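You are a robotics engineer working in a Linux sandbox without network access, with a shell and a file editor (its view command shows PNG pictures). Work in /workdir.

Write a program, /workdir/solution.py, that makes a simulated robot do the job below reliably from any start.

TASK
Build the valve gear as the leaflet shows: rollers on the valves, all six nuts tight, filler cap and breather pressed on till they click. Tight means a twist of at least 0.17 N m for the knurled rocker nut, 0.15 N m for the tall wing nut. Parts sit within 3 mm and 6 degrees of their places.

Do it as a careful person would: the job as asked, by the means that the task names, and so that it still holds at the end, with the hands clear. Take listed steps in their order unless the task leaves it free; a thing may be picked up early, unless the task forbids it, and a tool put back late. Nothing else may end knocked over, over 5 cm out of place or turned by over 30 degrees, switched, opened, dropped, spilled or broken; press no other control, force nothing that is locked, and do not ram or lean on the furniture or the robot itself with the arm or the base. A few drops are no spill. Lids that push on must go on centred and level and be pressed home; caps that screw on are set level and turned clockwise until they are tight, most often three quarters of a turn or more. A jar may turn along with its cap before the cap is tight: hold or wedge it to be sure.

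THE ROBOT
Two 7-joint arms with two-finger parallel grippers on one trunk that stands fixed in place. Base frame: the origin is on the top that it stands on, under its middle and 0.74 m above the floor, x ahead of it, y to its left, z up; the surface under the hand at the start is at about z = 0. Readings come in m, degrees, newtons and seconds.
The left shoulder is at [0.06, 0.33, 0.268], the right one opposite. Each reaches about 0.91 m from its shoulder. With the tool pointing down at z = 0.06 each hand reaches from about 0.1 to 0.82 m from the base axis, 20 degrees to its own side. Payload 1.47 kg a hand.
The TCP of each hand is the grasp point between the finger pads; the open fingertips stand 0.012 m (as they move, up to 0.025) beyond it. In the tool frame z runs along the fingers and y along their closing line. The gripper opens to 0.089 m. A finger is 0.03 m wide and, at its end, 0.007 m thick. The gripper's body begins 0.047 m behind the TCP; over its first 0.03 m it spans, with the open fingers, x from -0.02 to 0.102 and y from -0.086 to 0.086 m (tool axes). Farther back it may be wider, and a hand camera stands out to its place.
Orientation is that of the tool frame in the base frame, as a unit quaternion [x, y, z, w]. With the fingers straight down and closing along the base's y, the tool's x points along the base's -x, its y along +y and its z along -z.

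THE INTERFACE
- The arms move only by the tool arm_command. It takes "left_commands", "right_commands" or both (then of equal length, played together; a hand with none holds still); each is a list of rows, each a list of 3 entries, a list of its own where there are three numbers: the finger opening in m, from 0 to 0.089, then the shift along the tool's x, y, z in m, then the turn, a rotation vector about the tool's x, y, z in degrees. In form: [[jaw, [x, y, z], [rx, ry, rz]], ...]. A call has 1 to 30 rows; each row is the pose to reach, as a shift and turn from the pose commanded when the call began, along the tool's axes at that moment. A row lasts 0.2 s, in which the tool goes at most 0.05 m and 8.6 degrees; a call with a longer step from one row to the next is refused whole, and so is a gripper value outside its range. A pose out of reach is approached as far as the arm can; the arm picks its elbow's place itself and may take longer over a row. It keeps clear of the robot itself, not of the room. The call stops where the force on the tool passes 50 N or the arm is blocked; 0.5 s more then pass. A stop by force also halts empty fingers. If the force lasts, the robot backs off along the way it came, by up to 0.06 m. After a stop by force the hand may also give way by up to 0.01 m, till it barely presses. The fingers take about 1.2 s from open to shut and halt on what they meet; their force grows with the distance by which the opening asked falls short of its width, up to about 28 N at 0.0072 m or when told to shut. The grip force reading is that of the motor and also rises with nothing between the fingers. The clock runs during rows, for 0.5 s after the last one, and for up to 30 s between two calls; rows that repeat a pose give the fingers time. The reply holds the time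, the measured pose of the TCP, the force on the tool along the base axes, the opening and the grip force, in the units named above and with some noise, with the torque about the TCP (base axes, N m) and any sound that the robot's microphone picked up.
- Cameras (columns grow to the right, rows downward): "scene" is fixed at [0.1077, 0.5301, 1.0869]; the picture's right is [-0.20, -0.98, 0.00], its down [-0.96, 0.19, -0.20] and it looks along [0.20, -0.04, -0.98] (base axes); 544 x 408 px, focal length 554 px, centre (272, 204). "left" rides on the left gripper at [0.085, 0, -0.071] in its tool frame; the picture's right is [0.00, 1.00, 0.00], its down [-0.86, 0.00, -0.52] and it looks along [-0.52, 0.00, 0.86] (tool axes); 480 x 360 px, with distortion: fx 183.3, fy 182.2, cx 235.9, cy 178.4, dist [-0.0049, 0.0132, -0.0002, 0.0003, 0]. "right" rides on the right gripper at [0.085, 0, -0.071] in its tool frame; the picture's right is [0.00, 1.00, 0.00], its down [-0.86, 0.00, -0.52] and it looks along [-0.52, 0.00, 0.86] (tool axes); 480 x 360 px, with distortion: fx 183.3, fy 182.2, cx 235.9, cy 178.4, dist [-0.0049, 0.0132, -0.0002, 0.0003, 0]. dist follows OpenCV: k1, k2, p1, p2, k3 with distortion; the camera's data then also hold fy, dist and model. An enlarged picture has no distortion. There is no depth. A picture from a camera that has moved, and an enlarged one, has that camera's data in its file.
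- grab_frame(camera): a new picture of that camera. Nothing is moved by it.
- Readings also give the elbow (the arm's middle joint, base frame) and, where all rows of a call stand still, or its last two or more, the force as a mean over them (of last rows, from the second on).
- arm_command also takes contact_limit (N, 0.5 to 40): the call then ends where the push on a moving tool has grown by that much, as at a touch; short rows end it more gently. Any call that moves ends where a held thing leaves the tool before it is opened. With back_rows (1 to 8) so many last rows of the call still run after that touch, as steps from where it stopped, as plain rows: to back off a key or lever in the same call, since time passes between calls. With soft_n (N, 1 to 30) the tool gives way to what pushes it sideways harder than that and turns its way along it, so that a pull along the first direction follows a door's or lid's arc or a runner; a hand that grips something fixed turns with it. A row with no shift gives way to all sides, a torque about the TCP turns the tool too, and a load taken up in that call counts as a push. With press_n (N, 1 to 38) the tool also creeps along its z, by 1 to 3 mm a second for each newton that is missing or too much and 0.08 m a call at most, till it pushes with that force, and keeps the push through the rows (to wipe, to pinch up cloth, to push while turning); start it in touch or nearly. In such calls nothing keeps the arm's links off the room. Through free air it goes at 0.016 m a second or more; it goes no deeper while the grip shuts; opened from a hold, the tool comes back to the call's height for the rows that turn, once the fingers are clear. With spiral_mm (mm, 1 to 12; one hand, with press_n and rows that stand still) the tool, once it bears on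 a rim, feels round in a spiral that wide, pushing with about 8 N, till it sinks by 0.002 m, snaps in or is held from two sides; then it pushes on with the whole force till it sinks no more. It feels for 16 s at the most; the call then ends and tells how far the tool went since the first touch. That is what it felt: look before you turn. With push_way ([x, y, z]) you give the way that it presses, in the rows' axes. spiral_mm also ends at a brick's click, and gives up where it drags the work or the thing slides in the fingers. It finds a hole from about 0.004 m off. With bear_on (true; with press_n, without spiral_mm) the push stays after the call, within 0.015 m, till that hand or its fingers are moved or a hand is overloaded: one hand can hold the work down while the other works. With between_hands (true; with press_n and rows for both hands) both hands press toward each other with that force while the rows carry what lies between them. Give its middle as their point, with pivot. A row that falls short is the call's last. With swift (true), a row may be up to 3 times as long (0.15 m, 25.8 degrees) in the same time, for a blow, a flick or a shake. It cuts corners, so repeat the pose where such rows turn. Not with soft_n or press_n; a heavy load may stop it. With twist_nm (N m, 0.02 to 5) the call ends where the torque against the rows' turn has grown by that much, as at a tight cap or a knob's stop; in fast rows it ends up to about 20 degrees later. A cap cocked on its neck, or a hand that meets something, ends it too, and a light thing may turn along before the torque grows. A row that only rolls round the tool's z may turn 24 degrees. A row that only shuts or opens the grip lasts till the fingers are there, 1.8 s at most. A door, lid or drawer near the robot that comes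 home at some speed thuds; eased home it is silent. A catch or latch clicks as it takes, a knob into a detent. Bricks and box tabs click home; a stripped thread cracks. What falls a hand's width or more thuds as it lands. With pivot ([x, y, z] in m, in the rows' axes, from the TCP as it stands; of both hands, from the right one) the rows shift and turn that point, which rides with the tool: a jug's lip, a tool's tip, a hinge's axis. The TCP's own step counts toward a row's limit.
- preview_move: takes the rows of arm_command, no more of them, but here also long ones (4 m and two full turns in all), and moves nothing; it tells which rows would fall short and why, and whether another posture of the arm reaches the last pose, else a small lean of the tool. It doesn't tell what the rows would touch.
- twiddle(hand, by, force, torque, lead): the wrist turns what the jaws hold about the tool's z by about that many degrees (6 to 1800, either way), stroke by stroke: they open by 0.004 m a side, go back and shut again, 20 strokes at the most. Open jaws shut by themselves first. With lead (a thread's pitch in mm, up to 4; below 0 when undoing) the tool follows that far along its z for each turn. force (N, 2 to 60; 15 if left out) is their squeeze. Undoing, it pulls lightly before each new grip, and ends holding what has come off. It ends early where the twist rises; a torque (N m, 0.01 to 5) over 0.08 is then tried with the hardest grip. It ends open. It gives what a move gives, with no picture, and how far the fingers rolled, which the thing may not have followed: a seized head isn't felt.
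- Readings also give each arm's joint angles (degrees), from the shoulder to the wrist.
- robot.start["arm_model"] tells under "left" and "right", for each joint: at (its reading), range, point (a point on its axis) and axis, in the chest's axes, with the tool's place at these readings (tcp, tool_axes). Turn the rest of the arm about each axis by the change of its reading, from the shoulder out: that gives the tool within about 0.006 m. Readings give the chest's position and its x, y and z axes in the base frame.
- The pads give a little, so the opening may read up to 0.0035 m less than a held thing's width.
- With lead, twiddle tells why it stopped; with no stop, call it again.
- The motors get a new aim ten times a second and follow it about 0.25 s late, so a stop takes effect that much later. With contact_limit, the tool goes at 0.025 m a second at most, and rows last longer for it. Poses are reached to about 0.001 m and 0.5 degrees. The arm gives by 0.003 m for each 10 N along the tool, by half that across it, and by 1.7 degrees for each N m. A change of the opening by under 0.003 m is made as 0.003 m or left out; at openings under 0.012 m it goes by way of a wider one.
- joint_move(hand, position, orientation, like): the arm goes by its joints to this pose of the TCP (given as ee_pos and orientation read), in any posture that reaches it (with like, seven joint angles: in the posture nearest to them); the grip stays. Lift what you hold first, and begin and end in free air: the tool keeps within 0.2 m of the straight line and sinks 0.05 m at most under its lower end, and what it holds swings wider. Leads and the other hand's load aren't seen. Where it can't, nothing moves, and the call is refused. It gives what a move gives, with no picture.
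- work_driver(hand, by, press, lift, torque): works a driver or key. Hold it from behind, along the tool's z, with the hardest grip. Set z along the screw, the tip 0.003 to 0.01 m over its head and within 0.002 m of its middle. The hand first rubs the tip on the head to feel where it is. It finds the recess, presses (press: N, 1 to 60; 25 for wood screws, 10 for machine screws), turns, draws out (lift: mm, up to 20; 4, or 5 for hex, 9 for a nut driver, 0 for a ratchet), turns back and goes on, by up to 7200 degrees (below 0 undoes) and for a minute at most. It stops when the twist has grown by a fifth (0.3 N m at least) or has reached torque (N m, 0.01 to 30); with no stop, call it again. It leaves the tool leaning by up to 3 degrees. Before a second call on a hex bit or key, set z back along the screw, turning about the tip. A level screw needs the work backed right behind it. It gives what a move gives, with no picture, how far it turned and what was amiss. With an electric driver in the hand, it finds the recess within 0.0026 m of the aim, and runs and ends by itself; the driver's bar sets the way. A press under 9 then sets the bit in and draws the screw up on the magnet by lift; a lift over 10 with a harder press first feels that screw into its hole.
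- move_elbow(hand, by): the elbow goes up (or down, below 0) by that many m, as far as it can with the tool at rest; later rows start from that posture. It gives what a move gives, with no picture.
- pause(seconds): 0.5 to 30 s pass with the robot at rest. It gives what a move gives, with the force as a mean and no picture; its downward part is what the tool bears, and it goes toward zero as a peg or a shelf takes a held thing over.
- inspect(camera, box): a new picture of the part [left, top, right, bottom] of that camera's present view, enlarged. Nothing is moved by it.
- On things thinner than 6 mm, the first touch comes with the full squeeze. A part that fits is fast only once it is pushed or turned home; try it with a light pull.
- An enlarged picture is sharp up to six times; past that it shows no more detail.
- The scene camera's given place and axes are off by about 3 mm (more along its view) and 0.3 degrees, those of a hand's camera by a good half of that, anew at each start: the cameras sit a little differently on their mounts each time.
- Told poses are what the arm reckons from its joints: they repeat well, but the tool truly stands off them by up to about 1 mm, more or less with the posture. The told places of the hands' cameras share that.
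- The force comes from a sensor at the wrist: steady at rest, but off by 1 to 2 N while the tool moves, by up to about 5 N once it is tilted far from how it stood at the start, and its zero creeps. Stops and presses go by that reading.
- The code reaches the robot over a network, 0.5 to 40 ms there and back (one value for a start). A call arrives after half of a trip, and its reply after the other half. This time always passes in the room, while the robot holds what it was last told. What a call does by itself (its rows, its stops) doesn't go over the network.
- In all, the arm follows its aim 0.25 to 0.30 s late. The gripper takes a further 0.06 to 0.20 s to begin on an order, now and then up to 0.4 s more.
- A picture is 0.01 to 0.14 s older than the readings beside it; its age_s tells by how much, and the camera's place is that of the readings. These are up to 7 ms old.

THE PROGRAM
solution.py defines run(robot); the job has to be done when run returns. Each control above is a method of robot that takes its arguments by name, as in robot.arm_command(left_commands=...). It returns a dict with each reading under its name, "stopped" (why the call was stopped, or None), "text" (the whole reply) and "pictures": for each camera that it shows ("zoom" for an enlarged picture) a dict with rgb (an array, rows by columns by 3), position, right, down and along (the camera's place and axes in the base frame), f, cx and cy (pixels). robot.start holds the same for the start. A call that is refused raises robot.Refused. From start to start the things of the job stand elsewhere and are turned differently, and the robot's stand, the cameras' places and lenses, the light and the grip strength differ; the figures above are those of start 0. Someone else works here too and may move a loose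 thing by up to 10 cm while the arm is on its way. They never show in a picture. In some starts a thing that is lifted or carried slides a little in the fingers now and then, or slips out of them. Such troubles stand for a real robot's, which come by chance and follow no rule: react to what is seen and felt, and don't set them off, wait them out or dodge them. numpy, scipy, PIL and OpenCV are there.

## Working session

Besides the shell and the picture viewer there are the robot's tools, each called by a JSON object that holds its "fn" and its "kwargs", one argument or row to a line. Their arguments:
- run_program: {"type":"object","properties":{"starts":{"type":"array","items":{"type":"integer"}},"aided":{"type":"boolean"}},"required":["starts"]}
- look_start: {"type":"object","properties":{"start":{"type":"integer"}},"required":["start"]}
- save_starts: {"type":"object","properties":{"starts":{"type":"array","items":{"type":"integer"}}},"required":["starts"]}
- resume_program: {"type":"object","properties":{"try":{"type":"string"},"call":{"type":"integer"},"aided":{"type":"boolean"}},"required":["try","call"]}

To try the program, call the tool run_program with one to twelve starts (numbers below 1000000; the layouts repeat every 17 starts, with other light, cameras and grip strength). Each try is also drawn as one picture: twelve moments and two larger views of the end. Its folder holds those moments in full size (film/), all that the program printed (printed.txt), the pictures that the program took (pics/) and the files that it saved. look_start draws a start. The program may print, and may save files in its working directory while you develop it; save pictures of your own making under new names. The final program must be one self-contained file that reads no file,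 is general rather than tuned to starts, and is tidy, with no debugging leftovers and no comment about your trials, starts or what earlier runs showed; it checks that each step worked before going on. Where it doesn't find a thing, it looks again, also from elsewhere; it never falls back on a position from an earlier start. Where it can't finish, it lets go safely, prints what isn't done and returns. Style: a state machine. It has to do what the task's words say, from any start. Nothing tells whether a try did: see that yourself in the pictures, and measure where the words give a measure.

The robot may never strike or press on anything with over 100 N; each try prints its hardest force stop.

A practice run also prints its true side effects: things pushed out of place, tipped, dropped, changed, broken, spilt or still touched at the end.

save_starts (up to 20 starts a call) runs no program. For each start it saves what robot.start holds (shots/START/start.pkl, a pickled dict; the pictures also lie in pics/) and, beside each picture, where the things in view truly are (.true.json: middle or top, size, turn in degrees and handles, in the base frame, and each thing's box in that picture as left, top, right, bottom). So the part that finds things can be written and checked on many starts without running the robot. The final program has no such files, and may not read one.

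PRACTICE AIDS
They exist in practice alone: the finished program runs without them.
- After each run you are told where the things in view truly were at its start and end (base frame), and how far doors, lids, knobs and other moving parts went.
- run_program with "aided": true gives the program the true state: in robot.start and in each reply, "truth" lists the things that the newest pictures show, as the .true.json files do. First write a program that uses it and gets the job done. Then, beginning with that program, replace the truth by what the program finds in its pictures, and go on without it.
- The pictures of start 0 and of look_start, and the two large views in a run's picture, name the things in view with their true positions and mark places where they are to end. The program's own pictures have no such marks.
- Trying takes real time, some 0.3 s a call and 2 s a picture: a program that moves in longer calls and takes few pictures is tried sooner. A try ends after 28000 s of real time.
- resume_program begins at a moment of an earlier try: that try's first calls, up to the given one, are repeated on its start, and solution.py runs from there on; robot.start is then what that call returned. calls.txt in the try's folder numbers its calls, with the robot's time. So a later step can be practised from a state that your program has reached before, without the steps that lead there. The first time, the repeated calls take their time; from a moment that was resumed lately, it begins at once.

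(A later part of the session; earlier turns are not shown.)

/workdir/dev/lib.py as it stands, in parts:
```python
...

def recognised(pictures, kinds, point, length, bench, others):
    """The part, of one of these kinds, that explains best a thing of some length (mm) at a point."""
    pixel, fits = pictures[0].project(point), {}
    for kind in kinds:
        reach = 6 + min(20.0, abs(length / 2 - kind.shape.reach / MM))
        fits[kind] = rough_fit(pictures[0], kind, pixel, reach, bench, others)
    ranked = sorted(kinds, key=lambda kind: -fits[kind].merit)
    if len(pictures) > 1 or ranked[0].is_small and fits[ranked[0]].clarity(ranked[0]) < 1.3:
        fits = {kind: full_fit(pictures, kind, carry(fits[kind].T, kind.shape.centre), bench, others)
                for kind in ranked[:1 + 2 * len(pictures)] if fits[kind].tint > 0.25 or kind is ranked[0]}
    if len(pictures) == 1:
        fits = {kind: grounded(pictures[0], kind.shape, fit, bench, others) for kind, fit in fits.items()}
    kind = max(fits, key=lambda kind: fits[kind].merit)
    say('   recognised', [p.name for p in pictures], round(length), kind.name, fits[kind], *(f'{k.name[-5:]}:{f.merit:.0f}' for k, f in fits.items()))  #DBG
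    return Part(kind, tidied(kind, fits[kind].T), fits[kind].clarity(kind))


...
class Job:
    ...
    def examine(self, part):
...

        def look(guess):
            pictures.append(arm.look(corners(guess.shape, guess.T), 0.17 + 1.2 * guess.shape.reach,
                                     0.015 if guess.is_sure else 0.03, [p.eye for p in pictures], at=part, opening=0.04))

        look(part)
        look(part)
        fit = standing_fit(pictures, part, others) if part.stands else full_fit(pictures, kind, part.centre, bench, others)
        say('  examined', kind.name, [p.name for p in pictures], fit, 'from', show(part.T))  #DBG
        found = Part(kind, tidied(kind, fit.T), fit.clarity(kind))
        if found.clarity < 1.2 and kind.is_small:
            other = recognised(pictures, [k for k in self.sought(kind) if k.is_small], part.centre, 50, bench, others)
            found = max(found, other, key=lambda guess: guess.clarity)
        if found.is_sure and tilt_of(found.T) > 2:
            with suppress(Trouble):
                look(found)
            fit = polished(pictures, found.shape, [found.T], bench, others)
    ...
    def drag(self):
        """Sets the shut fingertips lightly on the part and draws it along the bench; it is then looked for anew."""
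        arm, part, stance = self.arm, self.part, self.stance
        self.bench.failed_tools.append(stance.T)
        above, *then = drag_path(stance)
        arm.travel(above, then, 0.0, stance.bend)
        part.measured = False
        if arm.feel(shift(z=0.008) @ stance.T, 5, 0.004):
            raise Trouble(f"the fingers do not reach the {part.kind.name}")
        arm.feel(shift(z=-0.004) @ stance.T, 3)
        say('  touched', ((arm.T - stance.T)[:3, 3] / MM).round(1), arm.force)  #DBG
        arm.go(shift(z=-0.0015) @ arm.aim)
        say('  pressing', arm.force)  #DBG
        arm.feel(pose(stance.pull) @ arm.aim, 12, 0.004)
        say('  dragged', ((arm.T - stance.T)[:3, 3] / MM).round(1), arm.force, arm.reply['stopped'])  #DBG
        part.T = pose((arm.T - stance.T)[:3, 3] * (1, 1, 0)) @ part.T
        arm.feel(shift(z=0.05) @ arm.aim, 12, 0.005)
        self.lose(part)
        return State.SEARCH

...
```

```bash
cd /workdir; for s in 85 87 89 91 94 97 100 106; do echo "=== $s"; grep -n "PLANT\|drag\|  from \|touched\|pressing\|TROUBLE\|SKIPPED\|  tap\|  plan move\|spiral" runs/032_start$s/log.txt | sed 's/  touched/T/; s/  pressing/P/' | cut -c1-130 | sed 's/stopped in row.*/STOP/' | awk '/^[0-9]+:(T |P |  dragged|  from)/{sub(/^[0-9]+:/,""); printf " %s",$0; next} /plan move/{printf "\n%s move %s %s", $1,$(NF-1),$NF; next} {printf "\n%s",$0}'; echo; done
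```

```text
=== 85

63:PLANT 19 pushrod (30.3,-130.9,3.5) yaw 164.5 tilt 13.8
107:PLANT 18 pushrod (70.0,-29.1,2.7) yaw -0.1 tilt 13.8
115:  plan drag (295.8,361.3,36.9) yaw 180.0 tilt 23.4v [ 0.03 -0.   -0.  ] grasp None 3.9   from [276. 362.   4.] T [-0.5  0.6 -0.7] [0.7 0.  0.3] P [0.1 0.  2.8]   dragged [29.6  0.  -2.6] [ 0.1  0.  -0.4] None
198: move 3.5 12.0
202:TROUBLE PICK the fingers did not close on the pushrod
299: move 2.9 11.2
399:  plan drag (325.4,365.6,34.9) yaw 89.9 tilt 19.8v [-0.024  0.     0.   ] grasp None 5.4   from [301. 356.   4.] T [-0.6  0.2 -1.8] [-0.6 -0.9  0.6] P [-1.9 -0.8  4.9]   dragged [-22.8   0.3  -1.8] [ 1.1 -0.8  3.4] None
420:  plan drag (298.1,366.8,33.1) yaw -96.0 tilt 0.7v [ 0.066 -0.    -0.   ] grasp None 2.9   from [281. 358.   5.] T [ 0.1 -0.  -1.1] [-0.3 -0.1  0.3] P [-1.3 -0.2  3.2]   dragged [ 5.2 -1.  -1.1] [-0.5 -0.3  2.7] STOP
507:TROUBLE IDENTIFY no pushrod is in sight
526:  plan drag (293.5,362.7,34.4) yaw 34.6 tilt 17.5v [ 0.042 -0.    -0.   ] grasp None 3.6   from [284. 357.   4.] T [ 0.4  0.4 -1.6] [ 0.1 -0.8  0. ] P [-0.9 -0.8  3. ]   dragged [42.  -0.2 -1.7] [-1.3 -1.2  3.7] None
542:  plan drag (358.1,363.2,33.1) yaw -0.0 tilt 3.2v [ 0.035  0.009 -0.   ] grasp None 1.9   from [323. 357.   4.] T [ 0.2 -0.3 -0.6] [ 0.2 -0.5  0. ] P [-0.6 -0.1  2.4]   dragged [35.3  9.2 -2. ] [-0.2 -0.6 -0.3] None
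560:  plan drag (339.7,365.4,34.5) yaw 63.9 tilt 9.3v [ 0.035  0.009 -0.   ] grasp None 1.4   from [324. 356.   4.] T [ 0.3 -0.2 -0.6] [ 0.2 -0.9 -0.2] P [-0.8 -0.5  2.8]   dragged [34.1  8.8 -0.7] [-1.6 -1.3  4.5] None
576: move 2.5 10.9
618:PLANT 16 pushrod guide (-65.6,21.4,8.3) yaw -179.8 tilt 0.3
646:  forced drag (221.9,522.6,40.6) yaw 173.5 tilt 3.7v [-0.034  0.034  0.   ]   from [220. 514.   8.] T [ 0.8 -0.1 -0.8] [-0.1 -0.6  0.2] P [-0.4 -1.3  2.8]   dragged [-33.4  33.6  -2. ] [ 0.3 -0.7 -0.1] None
687:PLANT 14 rocker (-77.1,52.9,24.2) yaw 89.8 tilt 0.3
756:  forced drag (192.0,543.1,40.8) yaw -140.2 tilt 4.3v [-0.026 -0.015  0.   ]   from [203. 546.  10.] T [-0.  -0.2 -0.4] [ 0.4 -0.6 -0.1] P [-0.2 -1.4  2.9]   dragged [-25.1 -13.8  -0.5] [ 2.3 -0.9  5.3] None
800:PLANT 10 knurled nut (75.7,49.5,1.9) yaw 164.7 tilt 0.3
=== 87

63:PLANT 19 pushrod (28.8,-130.1,3.3) yaw -15.3 tilt 14.0
123:  plan drag (299.5,-199.4,51.6) yaw -74.8 tilt 0.1v [ 0.02  -0.075 -0.   ] grasp None -0.1   from [ 298. -186.   23.] T [ 0.  -0.1 -3.9] [ 0.1 -0.5  0.1] P [ 0.3 -0.4  0.5]   dragged [ 20.  -75.4  -5.3] [ 0.1 -0.4  0.6] None
162:PLANT 18 pushrod (69.5,42.9,2.8) yaw 14.4 tilt 14.0
183: move 0.0 3.2
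200: move 0.04 0.0
212:  plan drag (311.7,55.1,32.4) yaw -0.1 tilt 0.1v [0.021 0.021 0.   ] grasp 3.3 -0.4   from [310.  46.   4.] T [-0.4 -0.5 -0.5] [0.4 0.  0.4] P [0.4 0.4 2.5]   dragged [20.6 20.3 -0.4] [-0.2 -1.   2.7] None
255: move 3.3 11.9
274: move 2.0 15.8
329:TROUBLE MEASURE the camera cannot be brought there
337:TROUBLE MEASURE the camera cannot be brought there
345:TROUBLE MEASURE the camera cannot be brought there
353:TROUBLE MEASURE the camera cannot be brought there
361:TROUBLE MEASURE the camera cannot be brought there
363:SKIPPED pushrod
370:TROUBLE MEASURE the camera cannot be brought there
378:TROUBLE MEASURE the camera cannot be brought there
386:TROUBLE MEASURE the camera cannot be brought there
394:TROUBLE MEASURE the camera cannot be brought there
402:TROUBLE MEASURE the camera cannot be brought there
410:TROUBLE MEASURE the camera cannot be brought there
418:TROUBLE MEASURE the camera cannot be brought there
426:TROUBLE MEASURE the camera cannot be brought there
571:  plan drag (279.1,-104.4,52.0) yaw 179.9 tilt 1.0v [0.042 0.024 0.   ] grasp 5.7 -0.1   from [ 268. -105.   24.] T [ 0.3  0.3 -3.8] [ 0.3 -0.4 -0.2] P [ 0.4 -0.2 -0.2]   dragged [42.  24.  -5.3] [ 0.1 -0.5 -0.5] None
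678:SKIPPED pushrod
=== 89

69:PLANT 19 pushrod (20.6,-130.2,3.2) yaw 104.7 tilt 14.2
120:PLANT 18 pushrod (70.4,-52.7,35.2) yaw -29.3 tilt 13.7
151: move 3.0 11.4
166:  plan drag (246.2,318.0,33.7) yaw -92.1 tilt 16.2v [ 0.048 -0.    -0.   ] grasp None 4.3   from [220. 308.   4.] T [ 0.2  0.1 -1.4] [1.3 1.4 1.8] P [0.2 1.4 5. ]   dragged [33.6  0.2 -1.8] [-0.6  2.4  5.7] STOP
190:  plan drag (261.6,316.6,33.2) yaw 89.9 tilt 12.7v [ 0.042 -0.    -0.   ] grasp None 3.5   from [250. 308.   4.] T [ 0.2 -0.1 -0.8] [1.4 1.  2.5] P [0.9 1.2 5.2]   dragged [17.3 -0.3 -0.9] [-0.1  1.2  6.4] STOP
207:  plan drag (288.7,314.7,33.9) yaw -89.9 tilt 7.2v [ 0.036 -0.    -0.   ] grasp None 2.5   from [265. 308.   4.] T [-0.1  0.2 -0.1] [2.1 1.  1.5] P [0.7 1.3 4.7]   dragged [36.  -0.2 -0.4] [-1.1  2.1 10.3] None
315: move 1.3 9.9
351: move 1.2 4.5
372:PLANT 16 pushrod guide (-65.6,58.7,8.1) yaw -0.2 tilt 0.2
386:  forced drag (175.1,509.2,41.3) yaw 179.9 tilt 8.6v [-0.039  0.068 -0.   ]   from [171. 502.   8.] T [ 0.3  0.7 -0.6] [2.  0.5 1.2] P [ 1.9 -1.2  6.4]   dragged [-38.7  67.4  -2.1] [1.8 0.3 1. ] None
406: move 0.032 0.4
506:  spiral_mm to 0.1 STOP
536: move 2.6 11.2
556:PLANT 10 knurled nut (75.6,-3.6,19.6) yaw -30.1 tilt 0.2
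563:  forced drag (305.9,437.7,42.9) yaw -0.1 tilt 0.0v [ 0.046 -0.012 -0.   ]   from [302. 442.   9.] T [ 0.9  0.2 -1.4] [2.3 1.  1.1] P [1.9 0.8 3.5]   dragged [ 46.7 -11.8  -3.2] [2.2 0.3 0.6] None
582: move 1.8 12.0
594: move 1.3 4.7
=== 91

74:PLANT 19 pushrod (31.7,-130.4,2.6) yaw 164.4 tilt 14.3
115:PLANT 18 pushrod (70.2,-8.3,2.6) yaw 14.6 tilt 13.9
162: move 0.04 0.0
176: move 1.8 10.3
217: move 2.7 8.5
240: move 0.0 3.5
301: move 2.2 10.7
305:TROUBLE PICK the fingers did not close on the pushrod guide
313:  plan drag (318.1,260.3,44.4) yaw 34.6 tilt 17.4v [-0.03  0.    0.  ] grasp None 4.9   from [283. 260.  10.] T [ 0.4 -0.2 -3.9] [ 0.3 -0.3 -0.7] P [ 0.5 -0.3 -0.8]   dragged [-29.9  -0.2  -5.4] [ 0.6 -0.4 -0.7] None
386:TROUBLE PICK the fingers did not close on the pushrod
411:  plan drag (221.8,399.5,44.0) yaw 180.0 tilt 26.1v [-0.042  0.156 -0.   ] grasp None 2.2   from [236. 372.  10.] T [ 0.2  0.1 -3.9] [ 0.2 -0.3 -0.6] P [ 0.3 -0.4 -0.5]   dragged [-41.5 157.   -4.6] [ 0.3 -0.3 -0.5] None
428:  plan drag (306.8,262.2,36.1) yaw -0.0 tilt 0.5v [ 0.072 -0.    -0.   ] grasp None 2.5   from [284. 259.   7.] T [ 0.6  0.  -3.5] [ 0.7 -0.2 -0.8] P [-0.5  0.8  3.1]   dragged [72.4 -0.2 -5.2] [ 0.4 -0.4 -0.9] None
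475: move 0.02 1.1
485:SKIPPED pushrod
497:PLANT 16 pushrod guide (-65.8,58.9,7.5) yaw -180.0 tilt 0.2
563:  forced drag (218.5,461.4,45.0) yaw 180.0 tilt 11.6v [-0.031  0.116 -0.   ]   from [222. 451.  10.] T [ 0.5 -0.1 -2.8] [ 1.  -0.3 -0.4] P [ 0.4 -1.2  2.6]   dragged [-30.4 115.2  -4.3] [ 1.1 -0.2 -0.8] None
612: move 1.3 5.
635:PLANT 14 rocker (-77.2,33.6,31.9) yaw -89.9 tilt 0.1
648:  forced drag (215.0,429.6,43.8) yaw 131.2 tilt 16.5v [-0.042  0.156 -0.   ]   from [214. 424.  10.] T [ 0.6 -0.1 -0.4] [ 0.6 -0.9  0. ] P [ 1.1 -1.5  2.9]   dragged [-41.5 156.4  -1.8] [ 0.5 -1.1 -0.7] None
668: move 1.3 4
702: move 0.07200000000000001 1.
778:PLANT 10 knurled nut (76.1,-12.0,1.8) yaw -59.8 tilt 0.0
=== 94

66:PLANT 19 pushrod (32.2,-130.0,2.6) yaw 15.1 tilt 14.1
125:PLANT 18 pushrod (69.9,-21.9,3.0) yaw -44.1 tilt 14.0
188:  plan drag (271.8,418.6,33.4) yaw -0.0 tilt 8.6v [ 0.023 -0.006 -0.   ] grasp None 4.1   from [237. 418.   4.] T [ 0.2  0.1 -1.3] [-0.1  0.1  0.3] P [-0.7  0.   2.9]   dragged [ 2.6 -0.1 -1.3] [-0.9  0.2  3.3] STOP
281: move 0.0 3.2
298: move 1.1 4
312:  plan drag (275.0,419.1,34.4) yaw 180.0 tilt 8.0v [ 0.023 -0.006 -0.   ] grasp None 4.5   from [240. 417.   4.] T [-0.1  0.2 -1.3] [-0.6  0.   0.1] P [-0.9 -0.1  2.6]   dragged [23.2 -6.6 -1.3] [-2.1 -0.4  3.2] None
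400:  plan drag (279.0,416.5,35.2) yaw 160.8 tilt 12.0v [ 0.03 -0.   -0.  ] grasp None 1.5   from [262. 412.   4.] T [ 0.5  0.  -0.6] [-0.5 -0.2 -0.1] P [-1.5 -0.4  3.2]   dragged [30.7 -0.4 -1. ] [-2.1  0.1  3.8] None
478: move 1.1 5
493: move 1.7 10.3
507: move 1.2 14.6
521: move 1.2 19.6
531:SKIPPED pushrod
538: move 1.1 24.6
552: move 1.2 29.6
566: move 1.2 34.6
581: move 1.2 39.5
595: move 1.2 44.5
609: move 1.2 49.5
623: move 1.2 54.5
637: move 1.2 59.5
651: move 1.1 64.5
665: move 1.2 69.6
679: move 1.2 74.6
693: move 1.1 79.6
707: move 1.0 84.5
721: move 1.1 89.5
731:SKIPPED pushrod
=== 97

63:PLANT 19 pushrod (33.4,-129.9,3.3) yaw -15.1 tilt 14.2
101:PLANT 18 pushrod (70.2,-5.5,11.8) yaw 14.7 tilt 13.9
130: move 3.9 12.6
142:  plan drag (262.0,-33.3,33.1) yaw 90.1 tilt 2.3v [-0.12 -0.    0.  ] grasp None 2.2   from [289. -46.   4.] T [-0.  -0.7 -0.5] [-0.4 -0.1  0.6] P [-1.  -0.4  2.5]   dragged [-15.2  -1.6  -0.5] [-0.1 -2.3  1.1] STOP
159:  plan drag (251.4,-34.8,33.3) yaw 98.9 tilt 3.6v [-0.078 -0.     0.   ] grasp None 2.9   from [278. -46.   4.] T [-0.5 -0.6 -0.7] [-0.4  0.   0.6] P [-1.   0.3  2.6]   dragged [-7.7 -1.9 -0.7] [-1.6 -2.3  2.1] STOP
191:  plan drag (246.5,-34.5,32.8) yaw 90.1 tilt 2.3v [-0.078 -0.     0.   ] grasp None 4.0   from [273. -46.   4.] T [ 0.1 -0.1  0.8] [-0.1 -0.2  0.5] P [0.3 0.4 2.3]   dragged [-5.2 -1.4  2. ] [-0.4  0.   0.2] STOP
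354:TROUBLE PICK the fingers did not close on the pushrod
362:  plan drag (257.0,-34.5,33.2) yaw 90.1 tilt 2.3v [-0.078 -0.     0.   ] grasp None 5.7   from [273. -46.   4.] T [ 0.2 -0.3 -0.7] [-0.7 -0.1  1.1] P [-1.1  0.7  3.2]   dragged [-14.1  -2.4  -0.6] [-1.2 -2.7  2.7] STOP
388:  plan drag (235.2,-34.8,32.7) yaw 90.1 tilt 0.0v [-0.078 -0.     0.   ] grasp None 6.4   from [264. -47.   4.] T [0.1 0.1 2.5] [-0.6 -0.3  0.8] P [-1.3  0.4  3.2]   dragged [-78.5   0.    1.3] [-0.4  0.   0.4] None
405:  plan drag (237.9,-36.4,33.7) yaw 90.1 tilt 6.3v [-0.078 -0.     0.   ] grasp None 8.4   from [264. -47.   4.] T [0.5 0.4 0.5] [-0.6  0.   1.4] P [-1.   0.5  3.4]   dragged [-1.4 -0.4  0.7] [-1.9 -0.3  3.6] STOP
425:  plan drag (261.5,-34.6,33.2) yaw 98.9 tilt 3.6v [-0.078 -0.     0.   ] grasp None 8.7   from [264. -47.   4.] T [ 0.2 -1.1 -0.2] [-0.7 -0.3  0.8] P [-0.9 -0.1  2.9]   dragged [-18.4  -2.2   0. ] [-1.4  0.1  3.2] STOP
487: move 4.3 12.6
524:TROUBLE PICK the fingers did not close on the pushrod guide
539:PLANT 16 pushrod guide (-65.6,20.4,7.6) yaw 179.9 tilt 0.1
552:  forced drag (223.2,109.4,40.6) yaw -163.2 tilt 0.0v [-0.029 -0.008  0.   ]   from [221. 112.   8.] T [ 0.2 -0.3 -0.4] [-0.5 -0.3  0.9] P [-1.   0.4  3.6]   dragged [-28.6  -7.9  -2.3] [-0.4 -0.3  0.6] None
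622:PLANT 14 rocker (-77.4,-0.1,29.3) yaw 90.0 tilt 0.2
672:  forced drag (200.8,89.6,41.1) yaw -107.7 tilt 0.6v [-0.029 -0.008  0.   ]   from [213.  93.  10.] T [ 0.5 -0.3 -0.8] [-0.4 -0.4  1.1] P [-0.9  0.7  3.9]   dragged [-28.3  -8.4  -0.8] [1.7 0.9 7.4] None
737:PLANT 10 knurled nut (76.0,-16.2,1.4) yaw 119.9 tilt 0.2
=== 100

63:PLANT 19 pushrod (22.3,-128.4,3.2) yaw 134.4 tilt 14.0
100:PLANT 18 pushrod (69.4,51.5,2.5) yaw 29.2 tilt 14.1
115: move 2.4 10.7
150:  plan drag (314.3,369.1,33.1) yaw 0.2 tilt 6.5v [ 0.023 -0.006  0.   ] grasp None 3.2   from [278. 369.   4.] T [ 1.2 -0.1 -0.6] [-0.5 -0.2  0.6] P [-1.  -0.1  3. ]   dragged [24.4 -6.4 -1.2] [-1.7 -0.2  3.7] None
184: move 2.5 8.1
191:TROUBLE PICK the pushrod guide does not show in the fingers
209: move 0.4 4.6
231:  plan drag (314.2,366.7,32.7) yaw 85.6 tilt 4.2v [0.12 0.   0.  ] grasp None 0.1   from [300. 366.   4.] T [ 0.1 -0.2 -0. ] [-0.4  0.1  0.1] P [-1.4  0.4  2.6]   dragged [ 2.4  0.1 -0.1] [-1.   0.1  2.8] STOP
257: move 0.0 3
271: move 0.0 3
288: move 0.0 3.
302:TROUBLE PLAN no grasp reaches the pushrod
370: move 0.0 3.
387: move 0.0 3.2
404: move 0.04 0.0
414:SKIPPED pushrod
428:PLANT 16 pushrod guide (-65.7,17.9,7.6) yaw -0.3 tilt 0.3
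459:  forced drag (224.4,520.2,40.8) yaw -179.8 tilt 1.2v [-0.039  0.067  0.   ]   from [221. 511.   8.] T [-0.3  0.2 -0.3] [-0.1 -0.6  0.1] P [-0.9 -1.6  3.2]   dragged [-39.2  67.   -2.3] [-0.1 -0.9  0.2] None
501:PLANT 14 rocker (-77.4,-6.4,29.6) yaw -90.0 tilt 0.3
531:  forced drag (189.1,476.9,40.9) yaw 166.5 tilt 2.9v [-0.021 -0.021 -0.   ]   from [195. 487.  10.] T [ 0.6 -0.1 -0.4] [ 0.1 -1.3  0.6] P [-0.7 -1.8  4.3]   dragged [-20.3 -20.8  -0.3] [ 0.9 -0.8  3.1] None
613:PLANT 10 knurled nut (76.1,54.3,24.9) yaw -60.2 tilt 0.2
622:  forced drag (395.5,490.9,39.1) yaw 0.2 tilt 0.1v [0.03 0.   0.  ]   from [391. 491.   7.] T [0.7 0.7 0.6] [-0.6 -0.8  0. ] P [-1.6 -1.5  3.1]   dragged [30.5  0.2  0.5] [-1.4 -2.1  5.5] None
=== 106

68:PLANT 19 pushrod (22.9,-129.7,81.4) yaw 0.2 tilt 13.7
107:PLANT 18 pushrod (70.3,-43.9,2.7) yaw 44.2 tilt 14.1
133:  plan drag (255.0,314.7,33.2) yaw 90.2 tilt 16.8v [0.042 0.    0.   ] grasp None 3.1   from [241. 308.   4.] T [-0.3  0.  -1.1] [0.3 0.1 0.1] P [-0.8 -0.1  3. ]   dragged [27.3  0.5 -1. ] [-1.8 -1.   4.2] STOP
155:  plan drag (273.2,314.4,35.4) yaw 161.0 tilt 11.9v [0.048 0.    0.   ] grasp None 1.4   from [268. 309.   4.] T [ 0.4 -0.4 -0.7] [ 0.4 -0.2  0. ] P [-0.9  0.1  3.2]   dragged [48.1 -0.2 -2.3] [ 0.3 -0.2 -0.7] None
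181: move 0.0 3.4
192:  plan drag (310.4,391.1,32.4) yaw 0.2 tilt 0.1v [ 0.026 -0.015  0.   ] grasp 4.4 -0.3   from [310. 393.   4.] T [ 0.3  0.  -0.7] [ 0.2 -0.5  0.2] P [-0.5 -1.   2.7]   dragged [13.5 -7.1 -0.7] [-0.1 -0.6  2.6] STOP
215: move 1.1 4.2
226:  plan drag (322.3,395.8,32.7) yaw -94.6 tilt 4.9v [0.029 0.008 0.   ] grasp 4.4 -0.4   from [316. 390.   4.] T [ 0.2 -0.1 -0.6] [ 0.3 -0.6 -0.2] P [ 0.1 -1.4  2.4]   dragged [29.4  8.1 -2.5] [ 0.1 -0.5 -0.7] None
265: move 4.2 13.1
287:TROUBLE PICK the arm fell short by 0.001 m: STOP
326:  tap 0 to 35.0 [ 0.8 -1.   0.6]
327:  tap 180 to -1.0 [ 0.6 -0.7  0.4]
343:PLANT 16 pushrod guide (-66.0,-11.6,8.9) yaw 0.1 tilt 0.1
357: move 0.032 0.4
373:  forced drag (171.8,444.1,40.9) yaw -179.8 tilt 23.2v [-0.031  0.116 -0.   ]   from [170. 429.   8.] T [-0.4  0.7 -1.3] [ 0.1 -0.7  0.5] P [-0.2 -1.6  3.9]   dragged [-32.3 116.6  -3. ] [ 0.4 -0.9  0.3] None
452:TROUBLE PICK the rocker did not come up
466: move 0.07200000000000001 2.1
548:TROUBLE FIT the arm fell short by 0.337 m: stopped (left hand): the held thing left the tool; the commanded pose is now the me
566: move 0.8 4.3
579: move 1.7 9.0
583:TROUBLE PICK the knurled nut is no longer where it was
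```

```bash
cd /workdir; f() { sed -n "$2,$3p" runs/032_start$1/log.txt | grep -v "^known\|  swing\|  true\|CHOOSE\|IDENTIFY\|  head <\|RECOVER" | sed 's/ cpu[0-9]*//; s/   recognised/ rec/; s/  examined/ ex/' | cut -c1-${4:-150}; }; f 94 398 540
```

```text
1377 MEASURE 18 pushrod
1377 PLAN 18 pushrod
  plan drag (279.0,416.5,35.2) yaw 160.8 tilt 12.0v [ 0.03 -0.   -0.  ] grasp None 1.5
1377 DRAG 18 pushrod
  from [262. 412.   4.]
  touched [ 0.5  0.  -0.6] [-0.5 -0.2 -0.1]
  pressing [-1.5 -0.4  3.2]
  dragged [30.7 -0.4 -1. ] [-2.1  0.1  3.8] None
1401 SEARCH 18 
 rec [668] 72 pushrod <(327.0,414.5,3.7) yaw -89.3 tilt 90.0v m108 e0.54 t0.88> shrod:108 guide:34 ocker:57
 rec [672] 21 filler cap <(111.0,654.5,19.7) yaw -59.0 tilt 81.9v m57 e0.55 t0.58> r cap:57
 rec [673] 19 knurled nut <(76.3,676.7,15.8) yaw 13.4 tilt 63.6v m-8 e0.50 t0.01> d nut:-8
 rec [674] 27 knurled nut <(200.4,340.1,39.0) yaw -112.3 tilt 59.7v m28 e0.17 t1.00> d nut:28
 rec [675] 27 knurled nut <(371.9,675.1,24.3) yaw -0.3 tilt 50.4v m35 e0.25 t1.00> d nut:35
 rec [680] 22 filler cap <(90.5,676.2,20.3) yaw 116.4 tilt 73.8v m38 e0.39 t0.61> r cap:38
 rec [681] 27 knurled nut <(223.1,395.5,9.8) yaw 5.6 tilt 76.8 m0 e0.00 t0.00> d nut:0
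 ex pushrod [693, 695] <(256.7,414.2,3.7) yaw 90.2 tilt 90.0v m226 e0.58 t0.89> from (327.0,414.5,3.7) yaw 0.7 tilt 90.0v
 rec [693, 695] 50 pushrod <(256.7,414.2,3.7) yaw 90.2 tilt 90.0v m226 e0.58 t0.89> shrod:226 ocker:40 d nut:69 guide:62 ather:20
 ex filler cap [697, 699] <(99.1,651.2,5.1) yaw 121.7 tilt 84.6 m-15 e0.38 t0.28> from (111.0,654.5,19.7) yaw 30.8 tilt 81.9v
 rec [697, 699] 50 rocker <(100.6,663.8,-0.6) yaw 119.6 tilt 0.1 m200 e0.63 t0.79> ocker:200 guide:22 shrod:28 ather:-56
1467 SEARCH 18 
 rec [702] 17 knurled nut <(122.3,672.2,10.8) yaw -8.5 tilt 88.7v m-16 e0.39 t0.09> d nut:-16
 rec [703] 24 breather <(87.9,676.0,-0.0) yaw 10.8 tilt 0.0 m11 e0.17 t0.66> ather:11
 rec [704] 27 knurled nut <(227.1,791.6,13.0) yaw -134.4 tilt 86.3 m21 e0.57 t0.72> d nut:21
 rec [705] 27 knurled nut <(341.6,627.2,5.4) yaw 79.9 tilt 51.6 m40 e0.42 t0.85> d nut:40
 rec [711] 19 knurled nut <(437.5,629.2,12.8) yaw 90.3 tilt 84.9 m1 e0.34 t0.39> d nut:1
 rec [714] 71 pushrod <(263.6,413.6,26.5) yaw 88.0 tilt 65.2v m86 e0.49 t0.78> shrod:86 guide:29 d nut:49
 rec [719] 37 pushrod <(326.8,414.5,3.7) yaw -89.4 tilt 88.2v m73 e0.56 t0.84> shrod:73 guide:22 ocker:6
 rec [729] 21 breather <(369.7,763.8,8.4) yaw -1.5 tilt 25.2 m57 e0.13 t1.00> d nut:42 ather:57
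 rec [730] 17 knurled nut <(423.2,680.5,15.9) yaw 91.4 tilt 86.0v m38 e0.28 t1.00> d nut:38
 rec [733] 58 pushrod <(256.0,415.6,6.2) yaw 88.3 tilt 87.2v m117 e0.69 t0.85> shrod:117 d nut:47 guide:6
 rec [734] 27 knurled nut <(270.1,669.3,18.8) yaw -3.1 tilt 3.8v m52 e0.41 t0.92> d nut:52
 rec [737] 27 knurled nut <(185.2,652.4,7.8) yaw -12.5 tilt 82.3 m-21 e0.28 t0.21> d nut:-21
  on head 742 pushrod
 ex pushrod [744, 746] <(275.3,261.0,3.2) yaw 1.9 tilt 0.0 m17 e0.11 t1.00> from (275.3,261.8,4.0) yaw -0.0 tilt 0.0
 rec [744, 746] 50 pushrod <(301.5,246.7,21.1) yaw -90.2 tilt 88.5 m195 e0.50 t1.00> shrod:195 ather:86 d nut:60 guide:-37
 ex pushrod [749, 751] <(275.1,300.7,4.0) yaw 1.9 tilt 0.0 m10 e0.06 t1.00> from (275.4,301.8,4.0) yaw -0.0 tilt 0.0
 rec [749, 751] 50 pushrod <(297.1,243.1,22.4) yaw 179.8 tilt 90.0v m191 e0.49 t0.99> shrod:191 d nut:61 ather:82
 ex pushrod [753, 755] <(276.2,341.5,4.1) yaw -4.1 tilt 0.0 m9 e0.06 t1.00> from (275.4,341.8,4.1) yaw -0.0 tilt 0.0
 rec [753, 755] 50 pushrod <(278.4,341.0,20.2) yaw -50.9 tilt 88.0 m96 e0.20 t0.97> ather:85 d nut:52 shrod:96
 ex pushrod [757, 759] <(275.5,381.4,4.3) yaw -0.3 tilt 0.0 m11 e0.08 t1.00> from (275.4,381.8,4.1) yaw -0.0 tilt 0.0
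 rec [757, 759] 50 pushrod <(232.0,394.7,22.7) yaw 89.9 tilt 90.0v m179 e0.43 t0.98> shrod:179 ather:106 d nut:63
 ex pushrod [761, 763] <(264.1,562.5,7.9) yaw 3.1 tilt 0.0 m10 e0.11 t1.00> from (264.6,562.8,14.1) yaw -0.0 tilt 0.0
 rec [761, 763] 50 rocker <(252.6,546.2,50.0) yaw 18.3 tilt 0.0 m12 e0.06 t0.79> ocker:12
 ex knurled nut [765, 767] <(438.7,627.0,2.5) yaw 90.9 tilt 87.2v m46 e0.46 t0.62> from (437.5,629.2,12.8) yaw 0.3 tilt 84.9
 rec [765, 767] 50 pushrod <(450.0,687.4,8.9) yaw -0.0 tilt 89.9v m166 e0.60 t0.90> shrod:166 d nut:34 ocker:28 ather:-56
  third view 769 <(449.9,617.4,8.6) yaw 87.7 tilt 89.8 m103 e0.42 t0.65>
1625 MEASURE 18 pushrod
 ex gasket [771, 773] <(399.3,727.8,12.0) yaw 179.9 tilt 0.2 m3164 e0.76 t0.99> from (403.6,733.9,8.2) yaw 180.0 tilt 0.8
1630 PLAN 18 pushrod
1630 MEASURE 18 gasket
 ex pushrod [776, 778] <(449.8,617.9,8.2) yaw -179.9 tilt 89.9 m207 e0.57 t0.94> from (449.9,617.4,8.6) yaw 89.9 tilt 89.8
 rec [776, 778] 50 pushrod <(449.7,688.4,8.5) yaw -83.5 tilt 89.8 m211 e0.57 t0.94> shrod:211 d nut:51 ather:74 ocker:37
1638 PLAN 18 gasket
  plan move (356.4,727.7,35.7) yaw 89.9 tilt 0.2v G (42.9,0.0,23.8) yaw -90.0 tilt 0.0v w 0.008199999999999999 open 0.02 1.1 5.1
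1638 PICK 18 gasket
  pre-grasp 781 <(399.1,727.6,11.5) yaw -180.0 tilt 0.2 m1355 e0.78 t0.98> [-0.2 -0.1 -0.5]
  gripped 0.0079 [-0.3  0.3 -0.4] [ 0.2  0.2 -0.3]
  hold 789 <(399.3,727.2,67.3) yaw -180.0 tilt 0.0 m1089 e0.74 t0.95> [ 0.1 -0.1  0.2] [ 0.  -0.2 -0. ] <(399.2,727.2,67.3) yaw 180.0 tilt 0.1 m1094 e
1660 LAY_DOWN 18 gasket
  laid (39.7,653.2,13.5) yaw -60.0 tilt 11.7 [-0.2  0.4 -0.6]
1676 MEASURE 18 pushrod
 ex pushrod [797, 799] <(326.8,414.4,4.2) yaw -89.7 tilt 90.0 m243 e0.62 t0.89> from (325.9,414.0,2.8) yaw 178.6 tilt 87.2
 rec [797, 799] 50 pushrod <(256.8,414.1,4.3) yaw 90.3 tilt 90.0v m243 e0.62 t0.89> shrod:243 guide:115 ocker:68 d nut:37 ather:99
  third view 801 <(326.8,414.4,4.1) yaw -38.0 tilt 89.9v m375 e0.65 t0.88>
 ex cover [803, 805] <(389.0,322.9,0.2) yaw 0.1 tilt 0.1 m2735 e0.68 t0.86> from (389.5,322.9,0.0) yaw 0.1 tilt 0.0
1698 PLAN 18 pushrod
  plan move (322.7,414.4,25.6) yaw -179.7 tilt 0.1v G (-21.5,-0.0,66.0) yaw 0.1 tilt 90.0 w 0.008 open 0.02 1.7 10.3
1698 PICK 18 pushrod
  pre-grasp 808 <(256.9,413.9,3.7) yaw 0.0 tilt 89.9 m129 e0.67 t0.90> [ 0.1 -0.1 -0.3]
  gripped 0.0079 [-0.4  0.2 -1. ] [-0.1  0.4 -0.1]
  hold 815 <(256.7,415.2,58.1) yaw -1.6 tilt 89.9 m112 e0.59 t0.94> [-0.1  0.3  0.2] [ 0.  -0.   0.1] <(258.8,415.3,49.5) yaw 0.4 tilt 82.0 m129 e0.68
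1718 LAY_DOWN 18 pushrod
  laid (334.3,562.5,3.7) yaw -67.5 tilt 89.9 [-0.2  0.2 -0.9]
1730 MEASURE 18 pushrod
 ex pushrod [823, 825] <(334.3,562.3,3.1) yaw 90.3 tilt 89.9 m244 e0.65 t0.85> from (334.3,562.5,4.0) yaw -67.5 tilt 90.0
 rec [823, 825] 50 pushrod <(334.3,562.3,3.1) yaw 90.3 tilt 89.9 m244 e0.65 t0.85> shrod:244 guide:100 ocker:11
  third view 828 <(334.2,562.3,3.1) yaw 5.0 tilt 89.8 m348 e0.64 t0.84>
1746 PLAN 18 pushrod
  plan move (396.2,562.6,25.6) yaw -179.7 tilt 0.2v G (-21.5,0.0,62.0) yaw 1.0 tilt 90.0 w 0.008 open 0.02 1.2 14.6
1746 PICK 18 pushrod
  pre-grasp 831 <(334.5,562.2,3.6) yaw 0.3 tilt 89.9 m130 e0.68 t0.90> [ 0.3 -0.2 -0.4]
  gripped 0.0079 [-0.5  0.2 -0.9] [0.2 0.6 0.2]
  hold 838 <(335.0,563.5,58.5) yaw -0.0 tilt 89.8 m113 e0.59 t0.96> [-0.   0.1  0.1] [ 0.  -0.1  0.2] <(339.9,563.4,44.8) yaw -0.1 tilt 71.3 m118 e0.5
1761 LAY_DOWN 18 pushrod
  laid (334.4,563.0,3.4) yaw 0.0 tilt 89.8 [ 0.   0.2 -0.6]
1772 MEASURE 18 pushrod
 ex pushrod [846, 848] <(334.0,563.2,3.8) yaw 89.8 tilt 89.9v m249 e0.65 t0.87> from (334.4,563.0,4.0) yaw 0.0 tilt 90.0
 rec [846, 848] 50 pushrod <(404.0,563.0,3.7) yaw -90.2 tilt 89.9 m249 e0.65 t0.87> shrod:249 guide:75 ocker:25
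  third view 850 <(404.0,563.0,3.6) yaw -40.4 tilt 89.9v m368 e0.65 t0.86>
1787 PLAN 18 pushrod
  plan move (396.0,563.0,25.6) yaw 179.9 tilt 0.1v G (-21.6,0.0,62.0) yaw 0.5 tilt 90.0 w 0.008 open 0.02 1.2 19.6
1787 PICK 18 pushrod
  pre-grasp 853 <(334.2,563.2,3.7) yaw -0.5 tilt 89.9 m130 e0.68 t0.90> [ 0.2  0.1 -0.2]
  gripped 0.0079 [-0.3  0.4 -1.1] [-0.4 -0.6  0.1]
  hold 860 <(334.1,562.6,58.2) yaw -0.9 tilt 89.9 m113 e0.59 t0.95> [0.2 0.1 0.1] [ 0.  -0.   0.1] <(340.6,562.5,34.3) yaw -0.3 tilt 55.4 m121 e0.59 t
1802 LAY_DOWN 18 pushrod
  laid (334.7,563.3,3.8) yaw 93.1 tilt 90.0v [ 0.   0.1 -0.9]
1812 FINISH 18 pushrod
SKIPPED pushrod
1814 MEASURE 17 pushrod
 ex pushrod [869, 871] <(334.6,563.3,4.1) yaw -25.0 tilt 89.9 m243 e0.64 t0.87> from (334.7,563.3,4.0) yaw 93.1 tilt 90.0v
 rec [869, 871] 50 pushrod <(334.6,563.3,4.1) yaw 89.6 tilt 89.9 m243 e0.64 t0.87> shrod:243 guide:74 ocker:16
  third view 873 <(334.6,563.3,3.6) yaw -7.3 tilt 89.7 m346 e0.63 t0.85>
1830 PLAN 17 pushrod
  plan move (396.6,562.8,25.6) yaw 179.6 tilt 0.3v G (-21.4,0.0,62.0) yaw 2.1 tilt 90.0 w 0.008 open 0.02 1.1 24.6
1830 PICK 17 pushrod
  pre-grasp 876 <(334.7,563.2,3.6) yaw -0.3 tilt 89.7 m130 e0.68 t0.90> [ 0.  -0.  -0.3]
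```

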